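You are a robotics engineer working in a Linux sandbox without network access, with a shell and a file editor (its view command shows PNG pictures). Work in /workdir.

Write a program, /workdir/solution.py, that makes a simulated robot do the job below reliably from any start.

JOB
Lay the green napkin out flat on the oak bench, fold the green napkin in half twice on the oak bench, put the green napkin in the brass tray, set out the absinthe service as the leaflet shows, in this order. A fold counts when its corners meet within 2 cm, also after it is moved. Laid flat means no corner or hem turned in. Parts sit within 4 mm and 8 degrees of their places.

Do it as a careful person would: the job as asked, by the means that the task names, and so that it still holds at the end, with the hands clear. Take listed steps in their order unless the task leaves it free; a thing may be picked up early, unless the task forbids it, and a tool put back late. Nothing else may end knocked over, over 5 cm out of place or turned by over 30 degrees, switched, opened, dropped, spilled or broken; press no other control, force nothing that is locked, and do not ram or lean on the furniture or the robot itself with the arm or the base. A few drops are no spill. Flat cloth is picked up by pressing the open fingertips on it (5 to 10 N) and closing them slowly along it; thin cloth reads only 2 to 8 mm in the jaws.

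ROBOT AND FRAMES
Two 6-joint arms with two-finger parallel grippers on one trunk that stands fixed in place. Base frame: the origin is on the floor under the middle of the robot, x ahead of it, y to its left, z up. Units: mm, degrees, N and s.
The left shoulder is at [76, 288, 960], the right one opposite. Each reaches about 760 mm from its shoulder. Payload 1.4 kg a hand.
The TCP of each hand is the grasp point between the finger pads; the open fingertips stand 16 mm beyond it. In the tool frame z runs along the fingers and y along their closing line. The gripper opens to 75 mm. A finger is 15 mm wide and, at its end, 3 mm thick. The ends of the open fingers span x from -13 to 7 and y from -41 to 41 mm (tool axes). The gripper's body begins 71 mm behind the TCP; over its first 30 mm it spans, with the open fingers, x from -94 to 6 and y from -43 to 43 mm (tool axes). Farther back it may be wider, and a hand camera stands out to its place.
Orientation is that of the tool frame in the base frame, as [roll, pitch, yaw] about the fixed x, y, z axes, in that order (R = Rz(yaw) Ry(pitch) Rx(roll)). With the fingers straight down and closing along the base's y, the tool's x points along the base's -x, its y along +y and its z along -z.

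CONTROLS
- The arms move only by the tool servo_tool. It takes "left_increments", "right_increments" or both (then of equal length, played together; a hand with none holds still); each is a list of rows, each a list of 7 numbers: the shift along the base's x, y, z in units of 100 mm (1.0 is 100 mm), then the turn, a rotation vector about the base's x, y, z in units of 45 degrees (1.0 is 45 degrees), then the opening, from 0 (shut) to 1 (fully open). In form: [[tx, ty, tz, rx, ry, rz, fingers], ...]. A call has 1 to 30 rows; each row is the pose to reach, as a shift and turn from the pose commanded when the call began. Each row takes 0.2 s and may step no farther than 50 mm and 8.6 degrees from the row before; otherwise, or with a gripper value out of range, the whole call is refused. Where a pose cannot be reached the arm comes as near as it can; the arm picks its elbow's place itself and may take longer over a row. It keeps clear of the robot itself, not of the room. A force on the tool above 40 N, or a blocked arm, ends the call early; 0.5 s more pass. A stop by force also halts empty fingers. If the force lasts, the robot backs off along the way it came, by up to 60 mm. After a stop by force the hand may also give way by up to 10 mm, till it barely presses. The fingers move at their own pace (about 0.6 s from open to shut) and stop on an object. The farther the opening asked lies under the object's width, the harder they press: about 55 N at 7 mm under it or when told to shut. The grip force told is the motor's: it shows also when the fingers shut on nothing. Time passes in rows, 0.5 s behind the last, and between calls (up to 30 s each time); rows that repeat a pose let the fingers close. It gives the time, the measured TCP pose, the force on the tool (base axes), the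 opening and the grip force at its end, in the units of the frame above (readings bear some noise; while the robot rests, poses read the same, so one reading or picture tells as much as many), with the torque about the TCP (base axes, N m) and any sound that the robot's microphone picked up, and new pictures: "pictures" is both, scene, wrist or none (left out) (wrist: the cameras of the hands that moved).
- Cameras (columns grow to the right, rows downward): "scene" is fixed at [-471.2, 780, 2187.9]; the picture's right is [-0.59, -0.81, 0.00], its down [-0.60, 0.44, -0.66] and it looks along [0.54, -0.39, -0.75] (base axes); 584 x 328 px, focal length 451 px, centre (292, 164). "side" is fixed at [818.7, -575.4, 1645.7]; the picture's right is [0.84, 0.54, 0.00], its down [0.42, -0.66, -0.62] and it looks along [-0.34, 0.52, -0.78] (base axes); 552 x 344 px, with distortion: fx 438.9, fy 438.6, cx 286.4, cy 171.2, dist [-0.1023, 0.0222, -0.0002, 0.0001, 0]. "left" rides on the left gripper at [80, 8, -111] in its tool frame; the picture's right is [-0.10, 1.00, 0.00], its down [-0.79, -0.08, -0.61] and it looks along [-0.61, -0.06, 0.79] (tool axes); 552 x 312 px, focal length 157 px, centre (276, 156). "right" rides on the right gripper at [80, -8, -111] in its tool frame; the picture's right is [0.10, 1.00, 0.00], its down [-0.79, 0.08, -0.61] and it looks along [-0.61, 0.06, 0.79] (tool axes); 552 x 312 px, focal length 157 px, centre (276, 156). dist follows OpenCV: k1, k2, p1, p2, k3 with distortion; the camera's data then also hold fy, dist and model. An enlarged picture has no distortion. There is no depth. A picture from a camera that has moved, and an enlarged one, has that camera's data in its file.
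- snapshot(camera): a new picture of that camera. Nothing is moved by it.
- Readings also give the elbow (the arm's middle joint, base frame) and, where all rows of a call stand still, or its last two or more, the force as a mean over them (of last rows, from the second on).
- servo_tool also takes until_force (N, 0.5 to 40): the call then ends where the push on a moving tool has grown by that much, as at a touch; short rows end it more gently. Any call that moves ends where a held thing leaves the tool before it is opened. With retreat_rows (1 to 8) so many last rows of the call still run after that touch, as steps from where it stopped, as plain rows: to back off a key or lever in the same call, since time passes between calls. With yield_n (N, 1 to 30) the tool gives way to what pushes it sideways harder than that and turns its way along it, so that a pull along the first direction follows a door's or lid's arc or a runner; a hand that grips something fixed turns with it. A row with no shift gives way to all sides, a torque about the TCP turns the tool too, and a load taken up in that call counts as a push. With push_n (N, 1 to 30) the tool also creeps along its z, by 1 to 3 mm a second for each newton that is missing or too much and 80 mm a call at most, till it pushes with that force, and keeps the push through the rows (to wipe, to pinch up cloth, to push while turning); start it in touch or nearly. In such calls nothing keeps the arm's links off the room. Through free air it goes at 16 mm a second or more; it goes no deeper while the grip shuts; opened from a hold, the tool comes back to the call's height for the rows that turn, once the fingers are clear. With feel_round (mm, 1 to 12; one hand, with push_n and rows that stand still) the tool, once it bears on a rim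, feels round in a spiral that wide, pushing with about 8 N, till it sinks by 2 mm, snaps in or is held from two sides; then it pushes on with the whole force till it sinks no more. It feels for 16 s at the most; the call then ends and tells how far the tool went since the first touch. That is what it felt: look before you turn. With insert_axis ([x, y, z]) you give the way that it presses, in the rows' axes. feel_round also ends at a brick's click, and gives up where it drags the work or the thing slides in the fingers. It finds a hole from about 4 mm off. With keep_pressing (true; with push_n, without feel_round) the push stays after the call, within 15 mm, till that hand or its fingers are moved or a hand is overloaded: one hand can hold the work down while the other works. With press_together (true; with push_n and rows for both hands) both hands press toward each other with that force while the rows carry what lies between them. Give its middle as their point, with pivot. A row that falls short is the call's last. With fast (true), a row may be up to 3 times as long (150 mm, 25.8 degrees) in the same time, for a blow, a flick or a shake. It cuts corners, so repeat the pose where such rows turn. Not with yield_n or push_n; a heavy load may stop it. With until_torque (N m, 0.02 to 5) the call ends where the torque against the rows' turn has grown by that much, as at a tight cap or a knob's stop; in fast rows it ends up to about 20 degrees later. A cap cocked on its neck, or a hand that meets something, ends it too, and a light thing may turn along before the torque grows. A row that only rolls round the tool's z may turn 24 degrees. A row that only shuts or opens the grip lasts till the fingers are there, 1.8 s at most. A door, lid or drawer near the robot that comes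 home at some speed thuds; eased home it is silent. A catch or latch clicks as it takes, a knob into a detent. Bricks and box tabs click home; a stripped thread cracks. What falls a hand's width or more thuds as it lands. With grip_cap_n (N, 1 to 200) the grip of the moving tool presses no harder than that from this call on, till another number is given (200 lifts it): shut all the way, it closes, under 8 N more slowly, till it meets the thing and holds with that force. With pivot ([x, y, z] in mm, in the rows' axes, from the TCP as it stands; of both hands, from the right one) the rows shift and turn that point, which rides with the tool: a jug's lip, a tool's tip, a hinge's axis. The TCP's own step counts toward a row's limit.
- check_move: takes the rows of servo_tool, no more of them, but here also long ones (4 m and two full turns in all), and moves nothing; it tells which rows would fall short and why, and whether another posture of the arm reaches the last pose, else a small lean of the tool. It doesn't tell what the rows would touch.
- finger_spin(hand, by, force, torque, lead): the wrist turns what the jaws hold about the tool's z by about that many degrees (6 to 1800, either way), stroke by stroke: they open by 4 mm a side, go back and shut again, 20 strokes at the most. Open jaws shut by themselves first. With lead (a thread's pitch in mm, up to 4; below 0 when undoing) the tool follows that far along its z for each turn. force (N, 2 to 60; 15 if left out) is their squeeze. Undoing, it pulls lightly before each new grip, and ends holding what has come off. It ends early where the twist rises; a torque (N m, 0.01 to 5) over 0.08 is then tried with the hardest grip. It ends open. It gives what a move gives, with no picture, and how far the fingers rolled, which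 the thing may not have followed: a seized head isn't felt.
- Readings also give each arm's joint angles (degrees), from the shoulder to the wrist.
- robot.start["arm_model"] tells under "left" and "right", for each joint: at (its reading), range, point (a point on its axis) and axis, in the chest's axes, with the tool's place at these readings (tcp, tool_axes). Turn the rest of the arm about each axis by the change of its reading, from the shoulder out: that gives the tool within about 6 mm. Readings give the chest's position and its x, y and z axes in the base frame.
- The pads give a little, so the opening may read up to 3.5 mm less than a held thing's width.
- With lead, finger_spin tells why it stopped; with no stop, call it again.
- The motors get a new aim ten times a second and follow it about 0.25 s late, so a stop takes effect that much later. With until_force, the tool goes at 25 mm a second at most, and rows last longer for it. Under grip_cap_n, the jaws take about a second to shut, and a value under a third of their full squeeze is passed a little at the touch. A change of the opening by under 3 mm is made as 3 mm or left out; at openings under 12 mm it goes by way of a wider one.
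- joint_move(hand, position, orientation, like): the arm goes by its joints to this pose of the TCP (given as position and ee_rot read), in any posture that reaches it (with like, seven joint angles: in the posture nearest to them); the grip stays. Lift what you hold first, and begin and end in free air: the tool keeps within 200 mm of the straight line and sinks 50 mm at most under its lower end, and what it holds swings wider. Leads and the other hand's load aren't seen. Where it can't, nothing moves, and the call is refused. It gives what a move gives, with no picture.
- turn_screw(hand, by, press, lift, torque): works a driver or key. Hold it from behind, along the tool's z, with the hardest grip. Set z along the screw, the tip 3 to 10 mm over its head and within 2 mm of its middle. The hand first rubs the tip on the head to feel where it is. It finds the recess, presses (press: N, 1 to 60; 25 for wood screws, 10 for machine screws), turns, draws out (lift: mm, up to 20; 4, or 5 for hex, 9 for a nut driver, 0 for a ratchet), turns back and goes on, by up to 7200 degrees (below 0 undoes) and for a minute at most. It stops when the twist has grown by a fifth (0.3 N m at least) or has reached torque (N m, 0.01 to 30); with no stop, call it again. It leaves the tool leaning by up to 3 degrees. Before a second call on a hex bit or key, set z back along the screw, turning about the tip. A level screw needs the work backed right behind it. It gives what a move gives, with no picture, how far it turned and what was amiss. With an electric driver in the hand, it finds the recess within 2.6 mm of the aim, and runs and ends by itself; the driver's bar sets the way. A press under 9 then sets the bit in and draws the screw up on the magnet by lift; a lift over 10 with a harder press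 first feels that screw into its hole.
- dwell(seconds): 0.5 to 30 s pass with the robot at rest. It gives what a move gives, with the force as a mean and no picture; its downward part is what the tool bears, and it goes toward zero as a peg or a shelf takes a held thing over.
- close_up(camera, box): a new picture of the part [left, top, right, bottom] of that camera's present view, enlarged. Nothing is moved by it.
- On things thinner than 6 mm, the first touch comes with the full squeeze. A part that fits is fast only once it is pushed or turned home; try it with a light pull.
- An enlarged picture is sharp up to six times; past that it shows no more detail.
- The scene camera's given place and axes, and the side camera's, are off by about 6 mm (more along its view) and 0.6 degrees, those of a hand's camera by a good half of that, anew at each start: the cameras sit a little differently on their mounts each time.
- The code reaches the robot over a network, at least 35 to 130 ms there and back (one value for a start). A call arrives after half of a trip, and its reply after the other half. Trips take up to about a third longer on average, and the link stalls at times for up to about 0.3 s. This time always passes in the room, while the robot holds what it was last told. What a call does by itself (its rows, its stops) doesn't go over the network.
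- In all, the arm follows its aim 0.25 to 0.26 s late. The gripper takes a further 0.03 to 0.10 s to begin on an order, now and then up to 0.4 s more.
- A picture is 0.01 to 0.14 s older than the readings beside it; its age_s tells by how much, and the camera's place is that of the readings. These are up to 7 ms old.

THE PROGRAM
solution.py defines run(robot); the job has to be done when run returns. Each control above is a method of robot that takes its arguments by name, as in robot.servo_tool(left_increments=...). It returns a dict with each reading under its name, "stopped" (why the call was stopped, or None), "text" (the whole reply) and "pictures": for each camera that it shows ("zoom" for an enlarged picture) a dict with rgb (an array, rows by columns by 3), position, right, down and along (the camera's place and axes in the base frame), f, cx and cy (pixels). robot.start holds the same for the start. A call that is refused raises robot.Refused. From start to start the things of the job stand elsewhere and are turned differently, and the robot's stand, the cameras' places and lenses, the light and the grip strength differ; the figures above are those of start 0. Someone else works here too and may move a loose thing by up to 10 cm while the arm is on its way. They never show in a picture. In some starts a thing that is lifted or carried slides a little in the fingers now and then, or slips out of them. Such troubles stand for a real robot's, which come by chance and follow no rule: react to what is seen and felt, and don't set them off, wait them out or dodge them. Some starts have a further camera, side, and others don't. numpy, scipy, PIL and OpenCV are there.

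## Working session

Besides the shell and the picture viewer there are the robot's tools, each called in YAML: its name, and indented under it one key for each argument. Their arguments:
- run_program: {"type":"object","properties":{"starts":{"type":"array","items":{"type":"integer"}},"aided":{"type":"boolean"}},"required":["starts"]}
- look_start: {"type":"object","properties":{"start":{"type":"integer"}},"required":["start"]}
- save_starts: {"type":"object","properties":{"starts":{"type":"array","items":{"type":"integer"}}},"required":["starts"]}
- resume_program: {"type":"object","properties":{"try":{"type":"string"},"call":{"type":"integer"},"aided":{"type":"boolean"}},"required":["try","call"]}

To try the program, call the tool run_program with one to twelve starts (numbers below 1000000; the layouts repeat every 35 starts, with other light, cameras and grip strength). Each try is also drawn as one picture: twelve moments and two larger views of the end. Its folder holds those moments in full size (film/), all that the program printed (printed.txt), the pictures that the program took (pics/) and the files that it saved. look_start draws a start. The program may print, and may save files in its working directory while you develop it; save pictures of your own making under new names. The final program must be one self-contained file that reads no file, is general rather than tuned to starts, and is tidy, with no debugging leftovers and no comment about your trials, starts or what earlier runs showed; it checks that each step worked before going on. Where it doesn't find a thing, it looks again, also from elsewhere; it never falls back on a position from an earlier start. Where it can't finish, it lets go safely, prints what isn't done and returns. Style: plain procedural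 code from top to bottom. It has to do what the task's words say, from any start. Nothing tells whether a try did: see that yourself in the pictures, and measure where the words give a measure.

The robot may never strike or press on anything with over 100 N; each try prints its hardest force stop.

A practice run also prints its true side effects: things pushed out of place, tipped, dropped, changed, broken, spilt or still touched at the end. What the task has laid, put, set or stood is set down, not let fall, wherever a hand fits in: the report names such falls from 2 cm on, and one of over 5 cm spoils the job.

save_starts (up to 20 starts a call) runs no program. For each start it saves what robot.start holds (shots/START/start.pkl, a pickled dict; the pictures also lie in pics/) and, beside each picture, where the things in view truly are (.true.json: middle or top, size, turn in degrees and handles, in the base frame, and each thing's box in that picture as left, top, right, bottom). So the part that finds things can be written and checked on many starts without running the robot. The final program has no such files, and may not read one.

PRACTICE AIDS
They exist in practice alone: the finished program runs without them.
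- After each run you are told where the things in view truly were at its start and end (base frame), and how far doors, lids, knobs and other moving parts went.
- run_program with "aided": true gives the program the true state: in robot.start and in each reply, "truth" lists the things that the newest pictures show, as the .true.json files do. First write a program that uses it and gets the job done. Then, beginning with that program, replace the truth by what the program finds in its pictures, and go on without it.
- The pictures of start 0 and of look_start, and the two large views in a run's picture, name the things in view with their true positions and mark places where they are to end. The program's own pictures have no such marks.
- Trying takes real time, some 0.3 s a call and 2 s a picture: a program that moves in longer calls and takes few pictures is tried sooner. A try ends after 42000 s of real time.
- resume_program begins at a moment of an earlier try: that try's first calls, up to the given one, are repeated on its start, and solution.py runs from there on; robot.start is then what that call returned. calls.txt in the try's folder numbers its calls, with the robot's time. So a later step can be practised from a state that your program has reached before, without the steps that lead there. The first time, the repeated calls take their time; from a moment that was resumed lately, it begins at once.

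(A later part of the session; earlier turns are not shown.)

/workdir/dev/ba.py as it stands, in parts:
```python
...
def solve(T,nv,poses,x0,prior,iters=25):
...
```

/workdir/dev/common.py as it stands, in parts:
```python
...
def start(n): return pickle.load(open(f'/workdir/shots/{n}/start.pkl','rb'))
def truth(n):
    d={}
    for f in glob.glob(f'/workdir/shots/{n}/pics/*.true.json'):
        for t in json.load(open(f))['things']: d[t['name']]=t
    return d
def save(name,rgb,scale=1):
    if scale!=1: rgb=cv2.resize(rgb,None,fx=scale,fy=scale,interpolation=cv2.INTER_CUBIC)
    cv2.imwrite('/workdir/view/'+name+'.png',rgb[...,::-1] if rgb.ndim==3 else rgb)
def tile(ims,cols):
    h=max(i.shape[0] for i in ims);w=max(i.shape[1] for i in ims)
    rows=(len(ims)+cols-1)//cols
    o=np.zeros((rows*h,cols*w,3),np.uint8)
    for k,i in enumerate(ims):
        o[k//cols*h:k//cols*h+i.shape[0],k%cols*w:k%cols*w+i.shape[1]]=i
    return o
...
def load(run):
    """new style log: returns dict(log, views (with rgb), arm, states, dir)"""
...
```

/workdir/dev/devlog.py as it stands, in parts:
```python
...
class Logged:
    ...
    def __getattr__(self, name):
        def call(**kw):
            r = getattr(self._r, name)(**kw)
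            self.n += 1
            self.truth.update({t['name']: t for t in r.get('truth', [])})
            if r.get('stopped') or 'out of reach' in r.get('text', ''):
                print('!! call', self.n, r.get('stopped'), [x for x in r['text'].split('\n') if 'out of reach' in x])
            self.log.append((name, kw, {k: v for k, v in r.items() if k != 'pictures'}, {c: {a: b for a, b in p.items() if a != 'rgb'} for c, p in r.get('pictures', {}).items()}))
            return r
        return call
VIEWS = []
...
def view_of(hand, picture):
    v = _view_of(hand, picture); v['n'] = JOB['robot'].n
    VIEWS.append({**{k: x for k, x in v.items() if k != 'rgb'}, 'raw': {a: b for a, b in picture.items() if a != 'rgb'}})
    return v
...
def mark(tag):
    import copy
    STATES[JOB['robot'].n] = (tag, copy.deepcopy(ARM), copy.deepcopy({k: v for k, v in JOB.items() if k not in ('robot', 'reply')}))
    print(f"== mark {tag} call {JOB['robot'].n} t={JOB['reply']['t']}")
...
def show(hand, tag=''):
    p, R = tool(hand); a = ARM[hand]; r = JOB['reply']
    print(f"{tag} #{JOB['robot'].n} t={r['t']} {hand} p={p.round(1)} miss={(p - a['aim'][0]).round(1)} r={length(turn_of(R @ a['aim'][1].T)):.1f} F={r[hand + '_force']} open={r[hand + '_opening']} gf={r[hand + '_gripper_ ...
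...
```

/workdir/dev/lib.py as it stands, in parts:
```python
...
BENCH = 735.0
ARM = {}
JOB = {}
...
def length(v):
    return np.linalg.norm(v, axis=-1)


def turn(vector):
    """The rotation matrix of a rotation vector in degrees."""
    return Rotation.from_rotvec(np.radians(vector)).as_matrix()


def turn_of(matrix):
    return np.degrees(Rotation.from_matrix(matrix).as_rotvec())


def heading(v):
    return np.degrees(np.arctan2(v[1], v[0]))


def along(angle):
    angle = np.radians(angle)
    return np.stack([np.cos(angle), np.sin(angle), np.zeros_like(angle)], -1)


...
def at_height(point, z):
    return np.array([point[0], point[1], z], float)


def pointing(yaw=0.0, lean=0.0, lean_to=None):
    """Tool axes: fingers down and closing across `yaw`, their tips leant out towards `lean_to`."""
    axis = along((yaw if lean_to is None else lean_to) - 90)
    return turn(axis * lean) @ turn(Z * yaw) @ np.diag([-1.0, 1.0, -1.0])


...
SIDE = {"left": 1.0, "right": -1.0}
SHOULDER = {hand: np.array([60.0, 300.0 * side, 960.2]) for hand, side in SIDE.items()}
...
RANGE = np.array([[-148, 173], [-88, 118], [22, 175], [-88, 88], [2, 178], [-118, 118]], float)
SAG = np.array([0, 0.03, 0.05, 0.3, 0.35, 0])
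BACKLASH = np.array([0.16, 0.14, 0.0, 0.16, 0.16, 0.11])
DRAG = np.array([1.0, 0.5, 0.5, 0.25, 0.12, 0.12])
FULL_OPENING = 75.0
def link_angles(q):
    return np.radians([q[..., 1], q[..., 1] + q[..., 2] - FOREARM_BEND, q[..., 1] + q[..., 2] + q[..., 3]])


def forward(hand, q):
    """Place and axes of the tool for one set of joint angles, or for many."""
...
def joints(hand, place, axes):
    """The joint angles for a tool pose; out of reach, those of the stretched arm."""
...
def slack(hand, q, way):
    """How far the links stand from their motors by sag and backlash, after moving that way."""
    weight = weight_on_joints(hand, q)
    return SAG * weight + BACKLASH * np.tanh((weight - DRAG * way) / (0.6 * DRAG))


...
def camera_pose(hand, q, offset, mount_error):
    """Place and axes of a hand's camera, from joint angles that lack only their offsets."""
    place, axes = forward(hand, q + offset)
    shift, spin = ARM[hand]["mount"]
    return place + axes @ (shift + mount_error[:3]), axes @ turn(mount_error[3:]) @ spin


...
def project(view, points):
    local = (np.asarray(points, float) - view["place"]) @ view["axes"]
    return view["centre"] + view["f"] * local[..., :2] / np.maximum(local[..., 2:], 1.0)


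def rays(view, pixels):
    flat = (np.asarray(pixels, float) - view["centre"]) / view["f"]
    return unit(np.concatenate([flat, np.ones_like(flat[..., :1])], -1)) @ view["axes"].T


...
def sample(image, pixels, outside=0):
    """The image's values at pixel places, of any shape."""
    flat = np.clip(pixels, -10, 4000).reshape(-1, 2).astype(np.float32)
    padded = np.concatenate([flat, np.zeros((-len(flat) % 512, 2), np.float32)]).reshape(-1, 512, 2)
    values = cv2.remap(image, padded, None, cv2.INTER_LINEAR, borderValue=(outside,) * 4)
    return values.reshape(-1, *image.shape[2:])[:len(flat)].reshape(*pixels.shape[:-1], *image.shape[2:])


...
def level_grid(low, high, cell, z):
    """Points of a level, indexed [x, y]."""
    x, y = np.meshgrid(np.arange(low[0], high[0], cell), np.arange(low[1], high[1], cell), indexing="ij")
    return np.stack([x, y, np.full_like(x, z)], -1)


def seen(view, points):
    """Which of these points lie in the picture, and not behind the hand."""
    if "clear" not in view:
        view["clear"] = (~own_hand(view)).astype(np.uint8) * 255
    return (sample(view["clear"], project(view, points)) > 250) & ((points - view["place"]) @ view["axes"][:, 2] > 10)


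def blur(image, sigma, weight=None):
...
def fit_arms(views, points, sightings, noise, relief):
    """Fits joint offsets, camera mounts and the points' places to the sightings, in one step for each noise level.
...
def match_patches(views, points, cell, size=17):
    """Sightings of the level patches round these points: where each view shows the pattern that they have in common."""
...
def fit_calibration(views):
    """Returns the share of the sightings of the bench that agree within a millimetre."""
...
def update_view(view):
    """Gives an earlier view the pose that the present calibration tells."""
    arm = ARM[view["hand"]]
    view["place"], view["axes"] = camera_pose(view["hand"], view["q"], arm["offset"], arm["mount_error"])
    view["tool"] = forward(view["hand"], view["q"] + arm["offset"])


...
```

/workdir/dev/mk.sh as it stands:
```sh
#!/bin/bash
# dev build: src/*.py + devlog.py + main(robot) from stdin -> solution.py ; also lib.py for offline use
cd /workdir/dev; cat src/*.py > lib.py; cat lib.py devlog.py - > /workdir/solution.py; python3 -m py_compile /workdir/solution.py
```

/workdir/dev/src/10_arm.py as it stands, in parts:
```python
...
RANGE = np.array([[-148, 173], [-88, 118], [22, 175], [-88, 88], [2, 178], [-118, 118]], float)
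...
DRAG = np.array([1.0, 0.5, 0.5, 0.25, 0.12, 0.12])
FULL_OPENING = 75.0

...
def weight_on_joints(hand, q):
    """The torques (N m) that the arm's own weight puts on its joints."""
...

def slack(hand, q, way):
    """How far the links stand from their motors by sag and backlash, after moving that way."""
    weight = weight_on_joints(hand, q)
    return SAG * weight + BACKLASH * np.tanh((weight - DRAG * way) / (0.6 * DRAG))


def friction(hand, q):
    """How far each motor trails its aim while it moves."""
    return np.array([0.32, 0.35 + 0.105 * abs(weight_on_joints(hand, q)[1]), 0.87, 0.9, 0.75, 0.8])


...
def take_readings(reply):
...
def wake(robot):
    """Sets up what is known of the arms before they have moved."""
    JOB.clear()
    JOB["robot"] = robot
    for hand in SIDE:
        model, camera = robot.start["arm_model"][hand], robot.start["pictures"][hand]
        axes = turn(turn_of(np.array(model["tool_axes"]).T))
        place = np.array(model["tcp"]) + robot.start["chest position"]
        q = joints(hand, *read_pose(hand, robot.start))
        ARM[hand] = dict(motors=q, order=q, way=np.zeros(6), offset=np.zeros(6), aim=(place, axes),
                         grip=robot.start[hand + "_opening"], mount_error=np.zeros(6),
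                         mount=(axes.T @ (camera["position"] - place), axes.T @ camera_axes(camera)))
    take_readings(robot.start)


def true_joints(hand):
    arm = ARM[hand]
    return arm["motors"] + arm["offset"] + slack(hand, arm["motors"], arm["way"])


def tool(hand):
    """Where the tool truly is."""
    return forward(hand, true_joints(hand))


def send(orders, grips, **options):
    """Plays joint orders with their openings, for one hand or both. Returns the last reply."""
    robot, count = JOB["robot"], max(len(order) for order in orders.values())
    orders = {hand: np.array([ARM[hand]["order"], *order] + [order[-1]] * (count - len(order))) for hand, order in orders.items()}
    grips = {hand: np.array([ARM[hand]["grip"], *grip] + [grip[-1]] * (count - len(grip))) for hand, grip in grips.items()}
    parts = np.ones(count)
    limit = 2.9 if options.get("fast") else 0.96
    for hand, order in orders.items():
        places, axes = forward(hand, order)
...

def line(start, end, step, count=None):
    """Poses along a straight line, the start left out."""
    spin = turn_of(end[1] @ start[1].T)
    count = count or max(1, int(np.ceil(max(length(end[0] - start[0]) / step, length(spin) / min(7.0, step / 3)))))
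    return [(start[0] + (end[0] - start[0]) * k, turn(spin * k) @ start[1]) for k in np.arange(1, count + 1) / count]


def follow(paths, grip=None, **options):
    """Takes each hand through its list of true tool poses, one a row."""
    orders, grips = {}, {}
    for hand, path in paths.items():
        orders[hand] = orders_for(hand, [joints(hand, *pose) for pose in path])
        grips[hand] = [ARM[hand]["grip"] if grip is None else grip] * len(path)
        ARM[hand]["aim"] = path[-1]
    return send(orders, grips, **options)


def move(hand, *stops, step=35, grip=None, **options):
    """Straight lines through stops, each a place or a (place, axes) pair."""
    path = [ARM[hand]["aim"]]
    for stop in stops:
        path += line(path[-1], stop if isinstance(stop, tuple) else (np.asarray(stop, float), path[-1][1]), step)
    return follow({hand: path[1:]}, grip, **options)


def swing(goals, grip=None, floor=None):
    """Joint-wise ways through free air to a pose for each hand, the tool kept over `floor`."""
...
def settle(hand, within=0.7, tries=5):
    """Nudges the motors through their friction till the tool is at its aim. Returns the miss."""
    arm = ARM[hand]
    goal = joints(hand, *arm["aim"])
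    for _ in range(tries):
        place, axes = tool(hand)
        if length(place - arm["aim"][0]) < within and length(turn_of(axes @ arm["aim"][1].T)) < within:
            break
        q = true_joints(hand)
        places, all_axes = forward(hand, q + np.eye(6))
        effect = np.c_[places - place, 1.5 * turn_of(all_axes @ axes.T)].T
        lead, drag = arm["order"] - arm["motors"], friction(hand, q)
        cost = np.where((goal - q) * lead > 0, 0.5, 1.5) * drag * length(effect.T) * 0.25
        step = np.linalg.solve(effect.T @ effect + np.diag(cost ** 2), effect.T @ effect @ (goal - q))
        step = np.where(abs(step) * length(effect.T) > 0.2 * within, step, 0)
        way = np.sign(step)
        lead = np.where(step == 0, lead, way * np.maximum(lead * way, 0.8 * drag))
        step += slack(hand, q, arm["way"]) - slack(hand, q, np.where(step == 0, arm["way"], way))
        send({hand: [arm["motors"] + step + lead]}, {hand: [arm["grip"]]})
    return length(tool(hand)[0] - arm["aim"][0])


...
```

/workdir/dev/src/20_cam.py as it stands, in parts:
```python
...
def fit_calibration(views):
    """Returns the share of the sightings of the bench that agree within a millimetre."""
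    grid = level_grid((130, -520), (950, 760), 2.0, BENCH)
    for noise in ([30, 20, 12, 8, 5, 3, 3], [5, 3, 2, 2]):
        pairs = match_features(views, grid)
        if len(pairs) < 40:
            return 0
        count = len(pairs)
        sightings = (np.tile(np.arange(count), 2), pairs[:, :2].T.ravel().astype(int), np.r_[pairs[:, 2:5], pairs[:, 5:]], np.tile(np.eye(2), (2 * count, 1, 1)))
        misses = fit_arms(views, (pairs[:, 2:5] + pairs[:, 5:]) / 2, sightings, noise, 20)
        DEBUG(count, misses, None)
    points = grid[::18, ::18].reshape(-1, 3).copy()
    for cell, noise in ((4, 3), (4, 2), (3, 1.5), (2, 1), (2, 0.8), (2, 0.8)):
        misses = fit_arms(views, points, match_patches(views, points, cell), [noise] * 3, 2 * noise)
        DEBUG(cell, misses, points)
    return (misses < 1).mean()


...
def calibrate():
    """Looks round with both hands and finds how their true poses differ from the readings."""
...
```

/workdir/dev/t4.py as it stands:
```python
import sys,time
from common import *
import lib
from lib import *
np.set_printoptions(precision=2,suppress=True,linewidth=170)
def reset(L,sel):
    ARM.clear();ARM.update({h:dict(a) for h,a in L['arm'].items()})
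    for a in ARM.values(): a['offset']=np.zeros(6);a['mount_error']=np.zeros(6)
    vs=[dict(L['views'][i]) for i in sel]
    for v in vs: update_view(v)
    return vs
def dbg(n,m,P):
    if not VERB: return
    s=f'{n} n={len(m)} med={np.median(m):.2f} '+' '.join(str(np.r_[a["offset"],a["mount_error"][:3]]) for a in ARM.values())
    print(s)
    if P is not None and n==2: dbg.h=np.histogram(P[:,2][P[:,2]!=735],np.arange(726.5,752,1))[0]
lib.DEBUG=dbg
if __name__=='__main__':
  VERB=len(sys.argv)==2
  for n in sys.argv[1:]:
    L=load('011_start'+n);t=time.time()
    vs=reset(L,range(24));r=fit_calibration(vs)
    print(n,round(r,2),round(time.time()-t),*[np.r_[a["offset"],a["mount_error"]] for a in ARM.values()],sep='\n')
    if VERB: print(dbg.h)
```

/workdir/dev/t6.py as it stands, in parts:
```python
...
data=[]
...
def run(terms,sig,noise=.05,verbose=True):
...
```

```bash
cd /workdir/dev; python3 - <<'E'
s=open('src/10_arm.py').read()
s=s.replace("SAG = np.array([0, 0.03, 0.05, 0.3, 0.35, 0])","SAG = np.array([0, 0.02, 0.04, 0.17, 0.3, 0])")
s=s.replace("BACKLASH = np.array([0.16, 0.14, 0.0, 0.16, 0.16, 0.11])","BACKLASH = np.array([0.14, 0.1, 0.0, 0.12, 0.04, 0.08])")
s=s.replace("DRAG = np.array([1.0, 0.5, 0.5, 0.25, 0.12, 0.12])","DRAG = np.array([1.0, 0.3, 0.3, 0.06, 0.08, 0.1])")
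open('src/10_arm.py','w').write(s)
E
cat src/*.py > lib.py
cat > t7.py <<'E'
from t6 import *
x,E=run(lambda h,q,w,t,J:J[:,:6]@slack(h,q,w)[:,None],[3]);M=x[1:].reshape(-1,2,12)
def find_tips(views):
    light=np.max([v['rgb'].astype(np.float32).max(2) for v in views],0)
    light=blur(light,1)
    h,w=light.shape
    dark=light<(np.percentile(light[-h//6:],15)+np.percentile(light[:h//4],50))/2
    lab,_=ndimage.label(dark);out=[]
    for half in (slice(0,w//2),slice(w//2,w)):
        ids=lab[-3,half];m=(lab==np.bincount(ids[ids>0]).argmax())[:,half]
        r,c=np.nonzero(m);top=r<r.min()+6
        out.append([c[top].mean()+half.start,r[top].mean()])
    return np.array(out),light,dark
ims=[]
for i,n in enumerate((0,39,48,60)):
    L=load(f'011_start{n}');ARM.update(L['arm'])
    for j,h in enumerate(SIDE):
        vs=[v for v in L['views'][24:] if v['hand']==h]
        px,light,dark=find_tips(vs);v=dict(vs[0])
        sh,sp=ARM[h]['mount'];me=M[i,j,6:]
        v['place']=sh+me[:3];v['axes']=turn(me[3:])@sp
        r=rays(v,px);P=v['place']+r*(16-v['place'][2])/r[:,2:]
        print(n,h,vs[0]['opening'],vs[0]['centre']-vs[1]['centre'],round(vs[0]['f']),P.ravel(),P[:,1].mean().round(2),np.ptp(P[:,1]).round(2),me[:3])
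        im=np.dstack([light,light,light*~dark]).astype(np.uint8).copy()
        for p in px: cv2.circle(im,tuple(p.round().astype(int)),3,(255,0,0),-1)
        ims.append(im[::2,::2])
save('z',tile(ims,4))
E
python3 t7.py
```

```text
chi 683.7 per-view rms [0.03 0.03 0.02 0.02 0.05 0.02]
   [1.] +- [0.04]
0 left 75.0 [0. 0.] 674 [  4.9  -39.43  16.     4.55  40.01  16.  ] 0.29 79.44 [-0.53 -1.24 -0.58]
0 right 75.0 [0. 0.] 656 [  5.29 -38.98  16.     5.09  39.53  16.  ] 0.27 78.5 [ 0.7  -0.71 -0.97]
39 left 74.9 [0. 0.] 674 [  4.1  -39.85  16.     4.34  39.4   16.  ] -0.23 79.25 [ 0.84 -1.09 -4.03]
39 right 74.9 [0. 0.] 657 [  4.5  -39.58  16.     4.41  39.4   16.  ] -0.09 78.99 [-0.09 -4.63 -0.34]
48 left 75.0 [0. 0.] 674 [  4.93 -39.3   16.     4.96  39.8   16.  ] 0.25 79.1 [ 0.08 -3.6  -0.36]
48 right 75.0 [0. 0.] 656 [ 22.97 -46.95  16.     4.31  40.02  16.  ] -3.47 86.97 [ 0.81 -4.21 -0.86]
60 left 75.0 [0. 0.] 649 [  4.56 -39.23  16.    14.25  45.39  16.  ] 3.08 84.61 [ 6.35  0.98 -9.36]
60 right 75.0 [0. 0.] 659 [  4.84 -39.12  16.    37.17  47.07  16.  ] 3.97 86.19 [ 6.36 -1.37 -1.26]
```

View /workdir/view/z.png

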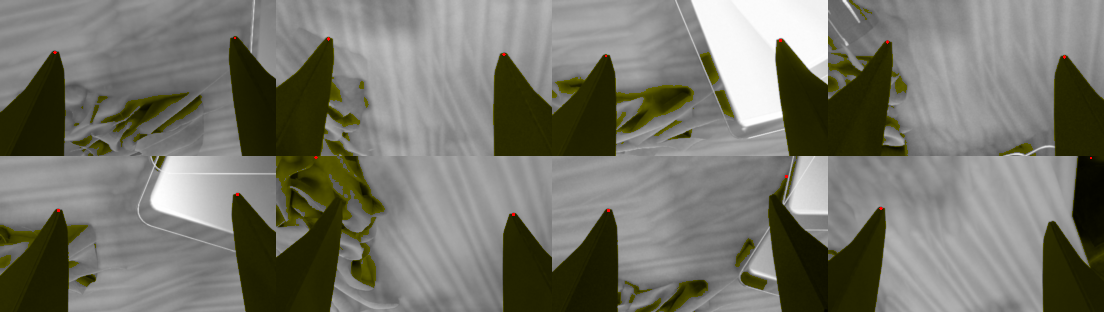

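```bash
cd /workdir/dev; cat > t8.py <<'E'
import t4
from t6 import *
t4.VERB=False
x,E=run(lambda h,q,w,t,J:J[:,:6]@slack(h,q,w)[:,None],[3],verbose=False);M=x[1:].reshape(-1,2,12)
work={h:[joints(h,np.array([x,y*-SIDE[h],z],float),pointing(yaw*-SIDE[h],lean)) for x,y,z,yaw,lean in[(300,-200,790,0,0),(300,-380,790,0,0),(520,-200,800,0,10),(520,-340,850,0,10),(400,0,750,30,10),(520,50,750,30,25),(280,50,750,30,0)]] for h in SIDE}
for i,(n,rows,_,d) in enumerate(data):
    L=load(f'011_start{n}')
    for v,(h,q,w,*_) in zip(L['views'],rows): v['q']=q+slack(h,q,w)
    t=time.time();vs=reset(L,range(24));r=fit_calibration(vs);print(n,round(r,2),round(time.time()-t))
    for j,h in enumerate(SIDE):
        a=ARM[h];p,A=forward(h,np.array(work[h])+a['offset']);p2,A2=forward(h,np.array(work[h])+M[i,j,:6])
        print('  ',np.r_[a['offset'],a['mount_error']]-M[i,j],(p-p2).mean(0),(p-p2).std(0))
E
python3 t8.py
```

```text
chi 683.7 per-view rms [0.03 0.03 0.02 0.02 0.05 0.02]
0 0.81 20
   [-0.09 -0.07  0.45 -0.31 -0.08 -0.02 -0.18 -0.53 -0.74 -0.06  0.03  0.01] [-0.92  0.72 -1.26] [0.53 0.52 0.16]
   [ 0.07  0.02  0.21 -0.19 -0.08 -0.01 -0.43  0.09  0.35 -0.    0.02 -0.  ] [-0.72  0.44 -0.94] [0.26 0.31 0.14]
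39 0.69 19
   [-0.17  0.34 -0.66  0.58 -0.19 -0.05  0.74 -0.12  2.55 -0.05 -0.1   0.  ] [0.77 0.55 0.15] [0.41 0.46 0.35]
   [ 0.12  0.67 -0.56  0.17 -0.11  0.11  0.55  1.   -0.32  0.06 -0.05 -0.02] [ 0.15  1.12 -2.54] [0.96 0.28 0.84]
48 0.76 19
   [-0.07  0.4   0.06  0.13 -0.18  0.01 -0.19 -0.14 -1.36 -0.05  0.    0.  ] [-1.83  0.73 -2.89] [0.23 0.94 0.9 ]
   [ 0.28  0.56 -0.18  0.12 -0.18  0.3   0.04  0.48 -0.25  0.02 -0.01 -0.01] [-1.92  1.89 -3.14] [1.19 0.83 0.96]
60 0.8 19
   [ 0.11  0.19 -0.06  0.   -0.04  0.04 -0.5   0.23  0.58  0.05 -0.01 -0.01] [-0.52 -0.65 -1.08] [0.42 0.25 0.31]
   [ 0.12  0.45 -0.2  -0.01 -0.1   0.13  0.59 -0.17 -0.54 -0.05 -0.1   0.  ] [-0.47  0.94 -2.27] [0.69 0.27 0.66]
```

```bash
cd /workdir/dev; cat > t9.py <<'E'
import t4
from t6 import *
t4.VERB=False
x,E=run(lambda h,q,w,t,J:J[:,:6]@slack(h,q,w)[:,None],[3],verbose=False);M=x[1:].reshape(-1,2,12)
i=2;n,rows,_,d=data[i]
L=load(f'011_start{n}')
for v,(h,q,w,*_) in zip(L['views'],rows): v['q']=q+slack(h,q,w)
vs=reset(L,range(24))
for j,h in enumerate(SIDE): ARM[h]['offset'],ARM[h]['mount_error']=M[i,j,:6],M[i,j,6:]
for v in vs: update_view(v)
pts=level_grid((130,-520),(950,760),36.,BENCH).reshape(-1,3).copy()
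for it in range(12):
    m=fit_arms(vs,pts,match_patches(vs,pts,2),[.8]*2,1.6)
    z=pts[:,2][pts[:,2]!=735]
    print(it,np.median(m).round(2),np.median(z).round(2),*[np.r_[a['offset'],a['mount_error']][:9]-M[i,j,:9] for j,a in enumerate(ARM.values())])
g=level_grid((130,-560),(950,760),1.5,BENCH)
acc=np.zeros(g.shape);w=np.zeros(g.shape[:2])
for v in vs:
    ok=seen(v,g)&(length(g-v['place'])<2*(v['place'][2]-735));acc+=sample(v['rgb'].astype(np.float32),project(v,g))*ok[...,None];w+=ok
im=(acc/np.maximum(w,1)[...,None]).astype(np.uint8).copy()
for p in pts[pts[:,2]!=735]:
    e=p[2]-735;cv2.circle(im,(int((p[1]+560)/1.5),int((p[0]-130)/1.5)),int(1+min(abs(e)*2,10)),(255,0,0) if e>0 else (0,0,255),1)
save('z',im[::-1,::-1])
E
python3 t9.py
```

```text
chi 683.7 per-view rms [0.03 0.03 0.02 0.02 0.05 0.02]
0 0.7 735.0 [-0.01  0.09  0.1  -0.08 -0.05 -0.02 -0.41 -0.19 -0.86] [ 0.07  0.11 -0.08  0.08 -0.05  0.11 -0.2   0.5   0.3 ]
1 0.62 735.0 [-0.04  0.12  0.09 -0.01 -0.1  -0.03 -0.42 -0.29 -1.29] [ 0.11  0.19 -0.16  0.17 -0.08  0.15 -0.17  0.54  0.41]
2 0.58 735.0 [-0.07  0.13  0.03  0.13 -0.14 -0.05 -0.32 -0.27 -1.41] [ 0.15  0.23 -0.23  0.24 -0.12  0.18 -0.01  0.53  0.42]
3 0.53 735.0 [-0.08  0.12 -0.02  0.23 -0.17 -0.06 -0.22 -0.24 -1.36] [ 0.18  0.26 -0.27  0.29 -0.15  0.2   0.19  0.57  0.38]
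4 0.5 735.0 [-0.08  0.11 -0.06  0.32 -0.19 -0.07 -0.21 -0.21 -1.25] [ 0.2   0.29 -0.31  0.33 -0.17  0.21  0.34  0.62  0.31]
5 0.48 735.0 [-0.08  0.1  -0.08  0.37 -0.2  -0.07 -0.18 -0.18 -1.15] [ 0.21  0.31 -0.34  0.35 -0.18  0.22  0.41  0.67  0.25]
6 0.47 735.0 [-0.09  0.1  -0.11  0.41 -0.21 -0.07 -0.2  -0.15 -1.07] [ 0.23  0.32 -0.36  0.36 -0.19  0.23  0.41  0.72  0.22]
7 0.46 735.0 [-0.1   0.1  -0.14  0.44 -0.22 -0.08 -0.25 -0.1  -1.05] [ 0.24  0.33 -0.37  0.37 -0.2   0.23  0.36  0.75  0.2 ]
8 0.45 735.0 [-0.11  0.1  -0.14  0.45 -0.22 -0.08 -0.26 -0.08 -1.03] [ 0.24  0.33 -0.38  0.37 -0.2   0.24  0.33  0.77  0.17]
9 0.45 735.0 [-0.11  0.1  -0.14  0.46 -0.22 -0.08 -0.27 -0.07 -1.04] [ 0.25  0.34 -0.38  0.37 -0.2   0.24  0.29  0.78  0.12]
10 0.45 734.99 [-0.12  0.1  -0.14  0.46 -0.22 -0.08 -0.29 -0.08 -1.06] [ 0.25  0.34 -0.37  0.37 -0.21  0.24  0.27  0.77  0.06]
11 0.46 734.99 [-0.12  0.1  -0.15  0.47 -0.22 -0.09 -0.3  -0.11 -1.08] [ 0.25  0.34 -0.37  0.36 -0.21  0.24  0.25  0.78  0.01]
```

View /workdir/view/z.png

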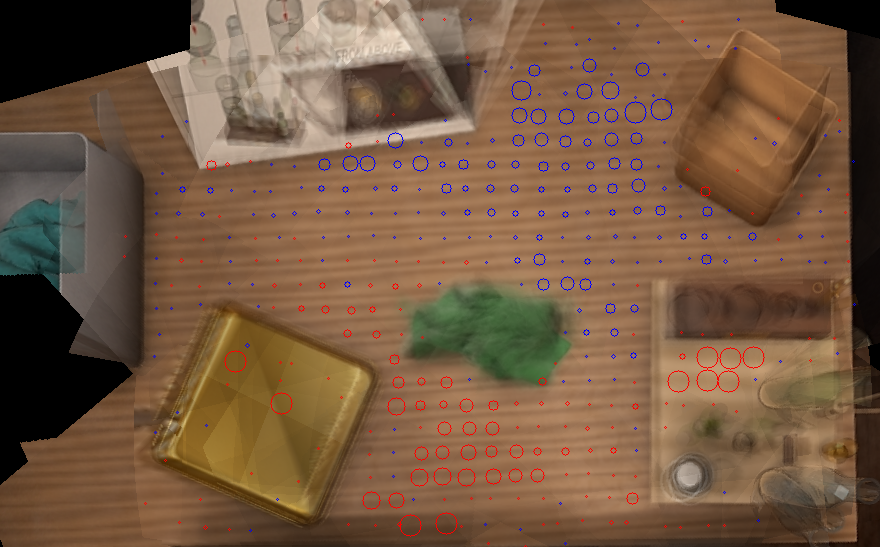

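```bash
cd /workdir/dev; cat > t9.py <<'E'
from t6 import *
# extra per-arm-per-start parameters
def run2(extra,sig,noise=.04,shared=False):
    tot=0
    for i,(n,rows,Lh,d) in enumerate(data):
        ARM.update(d['arm']);ne=len(sig);m=12+ne;J=np.zeros((144,2*m));r=np.zeros(144);Jn=np.zeros((144,144))
        for k,(h,q,way,tau,p,R) in enumerate(rows):
            q=q+slack(h,q,way);x0=np.r_[ARM[h]['offset'],ARM[h]['mount_error']]
            p0,R0=camera_pose(h,q,x0[:6],x0[6:]);Jk=[]
            for e in np.eye(12)*.01:
                p1,R1=camera_pose(h,q,(x0+e)[:6],(x0+e)[6:]);Jk.append(np.r_[p1-p0,turn_of(R1@R0.T)]/.01)
            Jk=np.array(Jk).T;s=slice(6*k,6*k+6);o=m*(h=='right')
            r[s]=np.r_[p-p0,turn_of(R@R0.T)]+Jk@x0
            J[s,o:o+12]=Jk;Jn[s,s]=Jk[:,:6]*noise
            if ne: J[s,o+12:o+m]=extra(h,q,p0,R0,Jk)
        M=Lh.T@Jn;Wt=np.linalg.inv(np.eye(144)+M@M.T);Jw=Lh.T@J;rw=Lh.T@r
        H=Jw.T@Wt@Jw+np.diag(1/np.tile(np.r_[[1.]*3+[2.]*3+[3]*3+[.25]*3,sig],2)**2);g=Jw.T@Wt@rw
        x=np.linalg.solve(H,g);sd=np.sqrt(np.diag(np.linalg.inv(H)));chi=rw@Wt@rw-g@x;tot+=chi
        print(n,round(chi),*[(x.reshape(2,-1)[j,[1,2,3,8]],x.reshape(2,-1)[j,12:]) for j in (0,1)],'+-',sd[12:m])
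    print('total',round(tot))
np.set_printoptions(legacy='1.25')
run2(None,[])
print('tilt');run2(lambda h,q,p,R,J:np.array([np.r_[np.cross(a,p-SHOULDER[h])*np.pi/180,a] for a in(X,Y)]).T,[1,1])
print('shift');run2(lambda h,q,p,R,J:np.eye(6)[:,:3],[4,4,4])
def links(h,q,p,R,J):
    d=along(-SIDE[h]*q[0]);return np.array([np.r_[d*np.sin(a)+Z*np.cos(a),0,0,0] for a in link_angles(q)]).T
print('links');run2(links,[2,2,2])
def third(h,q,p,R,J):
    d=along(-SIDE[h]*q[0]);o=[]
    for a in link_angles(q)[:2]:
        ax=d*np.sin(a)+Z*np.cos(a);el=SHOULDER[h]+20*d+264*(d*np.sin(link_angles(q)[0])+Z*np.cos(link_angles(q)[0]));o.append(np.r_[np.cross(ax,p-el)*np.pi/180,ax])
    return np.array(o).T
print('rolls');run2(third,[1,1])
E
python3 t9.py | sed 's/array//g'
```

```text
0 176 (([-0.24, -0.28,  1.05, -0.62]), ([], dtype=float64)) (([-0.17, -1.2 , -0.25, -1.07]), ([], dtype=float64)) +- []
39 231 (([-0.64,  0.26, -1.45, -4.06]), ([], dtype=float64)) (([-0.32, -0.08, -1.01, -0.31]), ([], dtype=float64)) +- []
48 209 (([ 0.09, -0.36,  1.02, -0.36]), ([], dtype=float64)) (([-0.1 , -0.27, -0.25, -0.84]), ([], dtype=float64)) +- []
60 150 (([-0.28, -0.19,  0.23, -9.54]), ([], dtype=float64)) (([-0.37,  0.49,  2.29, -1.35]), ([], dtype=float64)) +- []
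total 766
tilt
0 142 (([-0.01, -0.18,  0.92, -0.53]), ([ 0.06, -0.31])) (([ 0.09, -1.12, -0.39, -1.17]), ([-0.12, -0.31])) +- [0.07 0.08]
39 98 (([ 0.28,  0.39, -1.71, -4.07]), ([ 0.02, -0.97])) (([-0.39,  0.03, -1.09, -0.39]), ([ 0.02, -0.02])) +- [0.08 0.08]
48 125 (([ 0.55, -0.22,  0.82, -0.44]), ([ 0.07, -0.56])) (([ 0.31, -0.14, -0.43, -0.8 ]), ([-0.01, -0.5 ])) +- [0.07 0.08]
60 125 (([-0.3 , -0.1 ,  0.14, -9.46]), ([ 0.06, -0.03])) (([-0.39,  0.5 ,  2.25, -1.5 ]), ([-0.3 , -0.04])) +- [0.07 0.08]
total 490
shift
0 122 (([-0.42,  0.06,  0.89, -0.57]), ([ 2.14, -2.74, -0.72])) (([-0.43, -0.9 , -0.3 , -1.55]), ([-2.12,  2.8 , -1.89])) +- [3.49 2.85 0.62]
39 191 (([-0.32,  0.32, -1.75, -3.34]), ([-1.06,  1.61,  3.84])) (([-0.07, -0.16, -1.12, -0.  ]), ([ 1.08, -1.61,  2.32])) +- [3.47 2.85 0.7 ]
48 196 (([ 0.23, -0.42,  0.95, -0.16]), ([0.66, 1.11, 1.46])) (([ 0.05, -0.35, -0.3 , -0.64]), ([-0.65, -1.09,  1.38])) +- [3.49 2.84 0.62]
60 138 (([-0.34, -0.11,  0.19, -9.42]), ([-2.19, -0.6 , -0.13])) (([-0.54,  0.43,  2.48, -1.84]), ([ 2.21,  0.57, -2.22])) +- [3.49 2.84 0.65]
total 646
links
0 128 (([-0.39, -0.09,  1.  , -0.29]), ([2.41, 1.75, 0.15])) (([-0.37, -0.99, -0.28, -1.14]), ([2.29, 1.78, 0.56])) +- [0.47 0.54 0.7 ]
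39 196 (([-0.33,  0.2 , -1.66, -3.42]), ([-1.66, -1.64, -2.49])) (([-0.12, -0.23, -1.04, -0.22]), ([-1.72, -1.4 , -0.98])) +- [0.51 0.59 0.73]
48 184 (([ 0.32, -0.42,  0.88,  0.02]), ([-0.79, -1.09, -1.72])) (([ 0.1 , -0.35, -0.35, -0.53]), ([-1.23, -0.77, -1.79])) +- [0.46 0.53 0.7 ]
60 144 (([-0.26, -0.15,  0.17, -9.4 ]), ([ 0.45,  0.12, -0.42])) (([-0.43,  0.61,  2.22, -1.1 ]), ([ 0.33,  0.92, -0.51])) +- [0.47 0.57 0.72]
total 653
rolls
0 174 (([-0.24, -0.28,  1.05, -0.63]), ([-0.01, -0.05])) (([-0.17, -1.19, -0.25, -1.12]), ([-0.07,  0.02])) +- [0.07 0.08]
39 226 (([-0.63,  0.27, -1.46, -4.06]), ([-0.08,  0.  ])) (([-0.33, -0.07, -1.  , -0.37]), ([-0.13,  0.04])) +- [0.07 0.08]
48 205 (([ 0.09, -0.39,  1.03, -0.35]), ([0.03, 0.13])) (([-0.1 , -0.3 , -0.23, -0.83]), ([-0.05, -0.11])) +- [0.07 0.08]
60 147 (([-0.28, -0.21,  0.24, -9.57]), ([0.06, 0.02])) (([-0.36,  0.46,  2.31, -1.34]), ([-0.09, -0.1 ])) +- [0.07 0.08]
total 752
```

```bash
cd /workdir/dev; python3 -c "
from common import *
for n in (0,4):
  s=start(n);print(s['chest position'],s['chest axes'])
m=s['arm_model']['right']
for k,v in m.items():
    if isinstance(v,list) and isinstance(v[0],dict):
        for j in v: print(j)
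    else: print(k,v)
print({(tuple(start(n)['chest position']),str(start(n)['chest axes'])) for n in range(35)})
"; cat >> t9.py <<'E'
print('tilt+shift+links');run2(lambda h,q,p,R,J:np.c_[np.array([np.r_[np.cross(a,p-SHOULDER[h])*np.pi/180,a] for a in(X,Y)]).T,np.eye(6)[:,:3],links(h,q,p,R,J)],[1,1,3,3,3,2,2,2])
E
python3 t9.py | sed 's/array//g' | tail -6
```

```text
[0.1, 0.0, 960.2] [[1.0, 0.0, 0.0], [0.0, 1.0, 0.0], [0.0, 0.0, 1.0]]
[0.0, -0.1, 960.3] [[1.0, 0.0, 0.0], [0.0, 1.0, 0.0], [0.0, 0.0, 1.0]]
at [15.18, 11.96, 0.0, 91.26, 76.92, 89.44, 14.61]
range [[-148.0, 173.0], [-88.0, 118.0], [0.0, 0.0], [2.0, 175.0], [-88.0, 88.0], [2.0, 178.0], [-118.0, 118.0]]
point [[60.0, -300.0, -40.9], [79.3, -294.7, 0.0], [79.3, -294.7, 0.0], [132.1, -280.4, 258.3], [375.5, -214.4, 260.6], [413.5, -204.1, 186.5], [375.2, -214.2, 151.3]]
axis [[0.0, 0.0, 1.0], [-0.2618, 0.9651, 0.0], [0.0, 0.0, 0.0], [-0.2618, 0.9651, 0.0], [-0.2618, 0.9651, 0.0], [-0.9651, -0.2618, 0.0026], [-0.0051, 0.0088, -0.9999]]
slides [False, False, False, False, False, False, False]
tcp [330.5, -213.4, 20.5]
tool_axes [[-0.9999, -0.0098, 0.005], [-0.0098, 0.9999, 0.0088], [-0.0051, 0.0088, -0.9999]]
{((0.1, 0.1, 960.0), '[[1.0, 0.0, 0.0], [0.0, 1.0, 0.0], [0.0, 0.0, 1.0]]'), ((0.2, 0.1, 959.9), '[[1.0, 0.0, 0.0], [0.0, 1.0, 0.0], [0.0, 0.0, 1.0]]'), ((-0.0, -0.2, 960.0), '[[1.0, 0.0, 0.0], [0.0, 1.0, 0.0], [0.0, 0.0, 1.0]]'), ((-0.1, 0.2, 960.0), '[[1.0, 0.0, 0.0], [0.0, 1.0, 0.0], [0.0, 0.0, 1.0]]'), ((0.1, -0.2, 960.1), '[[1.0, 0.0, 0.0], [0.0, 1.0, 0.0], [0.0, 0.0, 1.0]]'), ((0.0, 0.0, 960.2), '[[1.0, 0.0, 0.0], [0.0, 1.0, 0.0], [0.0, 0.0, 1.0]]'), ((-0.1, 0.3, 960.1), '[[1.0, 0.0, 0.0], [0.0, 1.0, 0.0], [0.0, 0.0, 1.0]]'), ((-0.2, -0.0, 960.0), '[[1.0, 0.0, 0.0], [0.0, 1.0, 0.0], [0.0, 0.0, 1.0]]'),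 ((-0.1, -0.0, 959.9), '[[1.0, 0.0, 0.0], [0.0, 1.0, 0.0], [0.0, 0.0, 1.0]]'), ((0.1, -0.1, 960.0), '[[1.0, 0.0, 0.0], [0.0, 1.0, 0.0], [0.0, 0.0, 1.0]]'), ((-0.0, 0.1, 960.1), '[[1.0, 0.0, 0.0], [0.0, 1.0, 0.0], [0.0, 0.0, 1.0]]'), ((0.1, 0.0, 960.2), '[[1.0, 0.0, 0.0], [0.0, 1.0, 0.0], [0.0, 0.0, 1.0]]'), ((0.1, -0.1, 959.9), '[[1.0, 0.0, 0.0], [0.0, 1.0, 0.0], [0.0, 0.0, 1.0]]'), ((-0.1, -0.1, 960.0), '[[1.0, 0.0, 0.0], [0.0, 1.0, 0.0], [0.0, 0.0, 1.0]]'), ((-0.1, -0.1, 959.9), '[[1.0, 0.0, 0.0], [0.0, 1.0, 0.0], [0.0, 0.0, 1.0]]'), ((-0.2, 0.0, 959.8), '[[1.0, 0.0, 0.0], [0.0, 1.0, 0.0], [0.0, 0.0, 1.0]]'), ((-0.1, 0.1, 960.2), '[[1.0, 0.0, 0.0], [0.0, 1.0, 0.0], [0.0, 0.0, 1.0]]'), ((-0.1, -0.1, 959.8), '[[1.0, 0.0, 0.0], [0.0, 1.0, 0.0], [0.0, 0.0, 1.0]]'), ((0.0, 0.0, 959.9), '[[1.0, 0.0, 0.0], [0.0, 1.0, 0.0], [0.0, 0.0, 1.0]]'), ((-0.1, 0.1, 960.0), '[[1.0, 0.0, 0.0], [0.0, 1.0, 0.0], [0.0, 0.0, 1.0]]'), ((0.0, -0.1, 960.3), '[[1.0, 0.0, 0.0], [0.0, 1.0, 0.0], [0.0, 0.0, 1.0]]'), ((0.1, -0.0, 959.9), '[[1.0, 0.0, 0.0], [0.0, 1.0, 0.0], [0.0, 0.0, 1.0]]'), ((0.1, 0.0, 960.0), '[[1.0, 0.0, 0.0], [0.0, 1.0, 0.0], [0.0, 0.0, 1.0]]'), ((-0.1, -0.2, 960.1), '[[1.0, 0.0, 0.0], [0.0, 1.0, 0.0], [0.0, 0.0, 1.0]]'), ((-0.0, -0.0, 960.0), '[[1.0, 0.0, 0.0], [0.0, 1.0, 0.0], [0.0, 0.0, 1.0]]'), ((-0.0, 0.1, 959.9), '[[1.0, 0.0, 0.0], [0.0, 1.0, 0.0], [0.0, 0.0, 1.0]]'), ((0.0, -0.1, 959.9), '[[1.0, 0.0, 0.0], [0.0, 1.0, 0.0], [0.0, 0.0, 1.0]]')}
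tilt+shift+links
0 98 (([-0.19,  0.01,  0.92, -0.61]), ([ 0.03, -0.31,  1.5 , -1.6 , -0.9 ,  1.04,  0.39,  0.53])) (([-0.14, -0.99, -0.27, -1.83]), ([-0.  , -0.33, -1.5 ,  1.62, -2.14,  0.87,  0.29,  0.65])) +- [0.08 0.09 2.74 2.32 0.94 0.89 0.93 0.77]
39 70 (([ 0.49,  0.22, -1.76, -3.81]), ([ 0.09, -0.96, -0.57,  1.6 ,  1.26, -0.66, -0.67, -0.48])) (([-0.22, -0.16, -1.09, -0.08]), ([-0.04, -0.01,  0.58, -1.59,  0.98, -0.56, -0.24, -0.37])) +- [0.08 0.09 2.73 2.33 1.   0.9  0.95 0.8 ]
48 92 (([ 0.7 , -0.55,  0.98, -0.43]), ([ 0.18, -0.63,  0.42,  1.82, -0.81,  0.12, -0.48, -0.43])) (([ 0.45, -0.46, -0.27, -0.74]), ([-0.1 , -0.58, -0.42, -1.82, -0.77, -0.23, -0.19, -0.59])) +- [0.07 0.09 2.73 2.32 0.94 0.88 0.92 0.78]
60 103 (([-0.28, -0.22,  0.23, -9.49]), ([ 0.16, -0.11, -1.38,  0.2 , -1.17, -0.11, -0.4 , -0.31])) (([-0.41,  0.25,  2.52, -2.09]), ([-0.33, -0.15,  1.39, -0.22, -3.04, -0.36, -0.4 , -0.48])) +- [0.08 0.09 2.74 2.32 0.96 0.89 0.95 0.78]
total 362
```

```bash
cd /workdir/dev; python3 - <<'E'
s=open('src/10_arm.py').read()
s=s.replace("FULL_OPENING = 75.0","STIFFNESS = np.radians([80, 80, 80, 10, 10, 10])\nFULL_OPENING = 75.0")
s=s.replace('''def slack(hand, q, way):
    """How far the links stand from their motors by sag and backlash, after moving that way."""
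    weight = weight_on_joints(hand, q)
''','''def push_on_joints(hand, q):
    """The torques (N m) that the motors need for the force that the tool is to exert."""
    return (forward(hand, q + 0.01 * np.eye(6))[0] - forward(hand, q)[0]) @ ARM[hand]["push"] * np.degrees(0.1)


def slack(hand, q, way):
    """How far the links stand from their motors by sag and backlash, after moving that way."""
    weight = weight_on_joints(hand, q) - push_on_joints(hand, q)
''')
s=s.replace("aim=(place, axes),\n","aim=(place, axes), push=np.zeros(3),\n")
a=s.index('def send(');b=s.index('def line(')
s=s[:a]+'''def send(orders, grips, rest=3, **options):
    """Plays joint orders with their openings, for one hand or both, and rests so many rows. Returns the last reply."""
    robot, count = JOB["robot"], max(len(order) for order in orders.values()) + rest
    orders = {hand: np.array([ARM[hand]["order"], *order] + [order[-1]] * (count - len(order))) for hand, order in orders.items()}
    grips = {hand: np.array([ARM[hand]["grip"], *grip] + [grip[-1]] * (count - len(grip))) for hand, grip in grips.items()}
    parts = np.ones(count)
    limit = 2.9 if options.get("fast") else 0.96
    for hand, order in orders.items():
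        places, axes = forward(hand, order)
        parts = np.max([parts, length(np.diff(places, axis=0)) / 50 / limit,
                        length(turn_of(axes[1:] @ axes[:-1].transpose(0, 2, 1))) / 8.6 / limit], axis=0)
    times = np.concatenate([k + np.arange(1, n + 1) / n for k, n in enumerate(np.ceil(parts).astype(int))])
    for first in range(0, len(times), 30):
        rows = {}
        for hand, arm in ((hand, ARM[hand]) for hand in orders):
            table = np.c_[orders[hand], grips[hand]]
            table = np.stack([np.interp(times[first:first + 30], np.arange(count + 1), column) for column in table.T], 1)
            (place, axes), (places, all_axes) = forward(hand, arm["order"]), forward(hand, table[:, :6])
            rows[hand + "_increments"] = np.c_[(places - place) / 100, turn_of(all_axes @ axes.T) / 45,
                                               np.clip(table[:, 6] / FULL_OPENING, 0, 1)].tolist()
            arm["order"], arm["grip"] = table[-1, :6], table[-1, 6]
        reply = take_readings(robot.servo_tool(**rows, **options))
        if reply["stopped"] or "out of reach" in reply["text"]:
            for hand in orders:
                ARM[hand].update(order=ARM[hand]["motors"], aim=tool(hand), push=np.zeros(3))
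            reply["stopped"] = reply["stopped"] or "out of reach"
            break
    return reply


def lead_of(hand):
    """By how much each motor's order lies ahead of it against the friction."""
    arm = ARM[hand]
    return arm["order"] - arm["motors"] - push_on_joints(hand, arm["motors"]) / STIFFNESS


def orders_for(hand, path, push=None):
    """The motor orders that take the links along a path of true joint angles, leading the friction.

    The force that the tool exerts changes evenly to `push` on the way.
    """
    arm = ARM[hand]
    last, lead, way = true_joints(hand), lead_of(hand), arm["way"]
    orders = []
    for q, arm["push"] in zip(path, np.linspace(arm["push"], arm["push"] if push is None else push, len(path) + 1)[1:]):
        moves = abs(q - last) > 0.07
        way = np.where(moves, np.sign(q - last), way)
        drag = friction(hand, q)
        lead = np.where(moves, way * drag, np.clip(lead, -drag, drag))
        last = np.where(moves, q, last)
        order = q - arm["offset"] - slack(hand, q, way) + lead + push_on_joints(hand, q) / STIFFNESS
        orders.append(np.clip(order, RANGE[:, 0] - [0, 0, 4, 0, 0, 0], RANGE[:, 1] - 1))
    return orders


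'''+s[b:]
s=s.replace('def follow(paths, grip=None, **options):','def follow(paths, grip=None, push=None, **options):')
s=s.replace('[joints(hand, *pose) for pose in path])','[joints(hand, *pose) for pose in path], push)')
s=s.replace('lead, drag = arm["order"] - arm["motors"], friction(hand, q)','lead, drag = lead_of(hand), friction(hand, q)')
s=s.replace('[arm["motors"] + step + lead]}, {hand: [arm["grip"]]})','[arm["motors"] + step + lead + push_on_joints(hand, q) / STIFFNESS]}, {hand: [arm["grip"]]}, rest=2)')
open('src/10_arm.py','w').write(s)
s=open('src/20_cam.py').read()
s=s.replace("        DEBUG(count, misses, None)\n","").replace("        DEBUG(cell, misses, points)\n","")
open('src/20_cam.py','w').write(s)
s=open('devlog.py').read()
s=s.replace("for c, p in r.get('pictures', {}).items()}))\n","for c, p in r.get('pictures', {}).items()}))\n            self.log[-1][2]['orders'] = {h: (a['order'], a['push'], a['aim']) for h, a in ARM.items()}\n")
s=s.replace("v['n'] = JOB['robot'].n","v['n'] = JOB['robot'].n; v['way'] = ARM[hand]['way']")
open('devlog.py','w').write(s)
E
./mk.sh <<'E'
def main(robot):
    wake(robot)
    views,fit=calibrate();print(fit,*[np.r_[a['offset'],a['mount_error']] for a in ARM.values()],sep='\n')
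    mark('cal')
    c=np.array(robot.truth['green napkin']['centre'])
    park={h:(np.array([300,330*SIDE[h],950.]),pointing(0,0)) for h in SIDE}
    swing(park)
    for h,spots in (('right',[(-240,-80,0),(-130,-60,5),(100,-130,25)]),('left',[(-240,20,0),(-120,20,0),(115,80,20)])):
        for dx,dy,lean in spots:
            p=at_height(c+[dx,dy,0],751);yaw=heading(p-SHOULDER[h]);A=pointing(yaw,lean)
            p=p+Z*(max((A@[x,0,16])[2]*-1 for x in(-7,7))-16)
            swing({h:(p+Z*120,A)},grip=0)
            move(h,p+Z*15);show(h,'above');m=settle(h);show(h,'settled')
            move(h,p,step=4);move(h,p,push=-4*Z);show(h,'  4N');move(h,p,push=-8*Z);show(h,'  8N');mark('touch')
            move(h,p,push=0*Z);move(h,p+Z*120)
        swing({h:park[h]})
E
```

```text
(no output)
```

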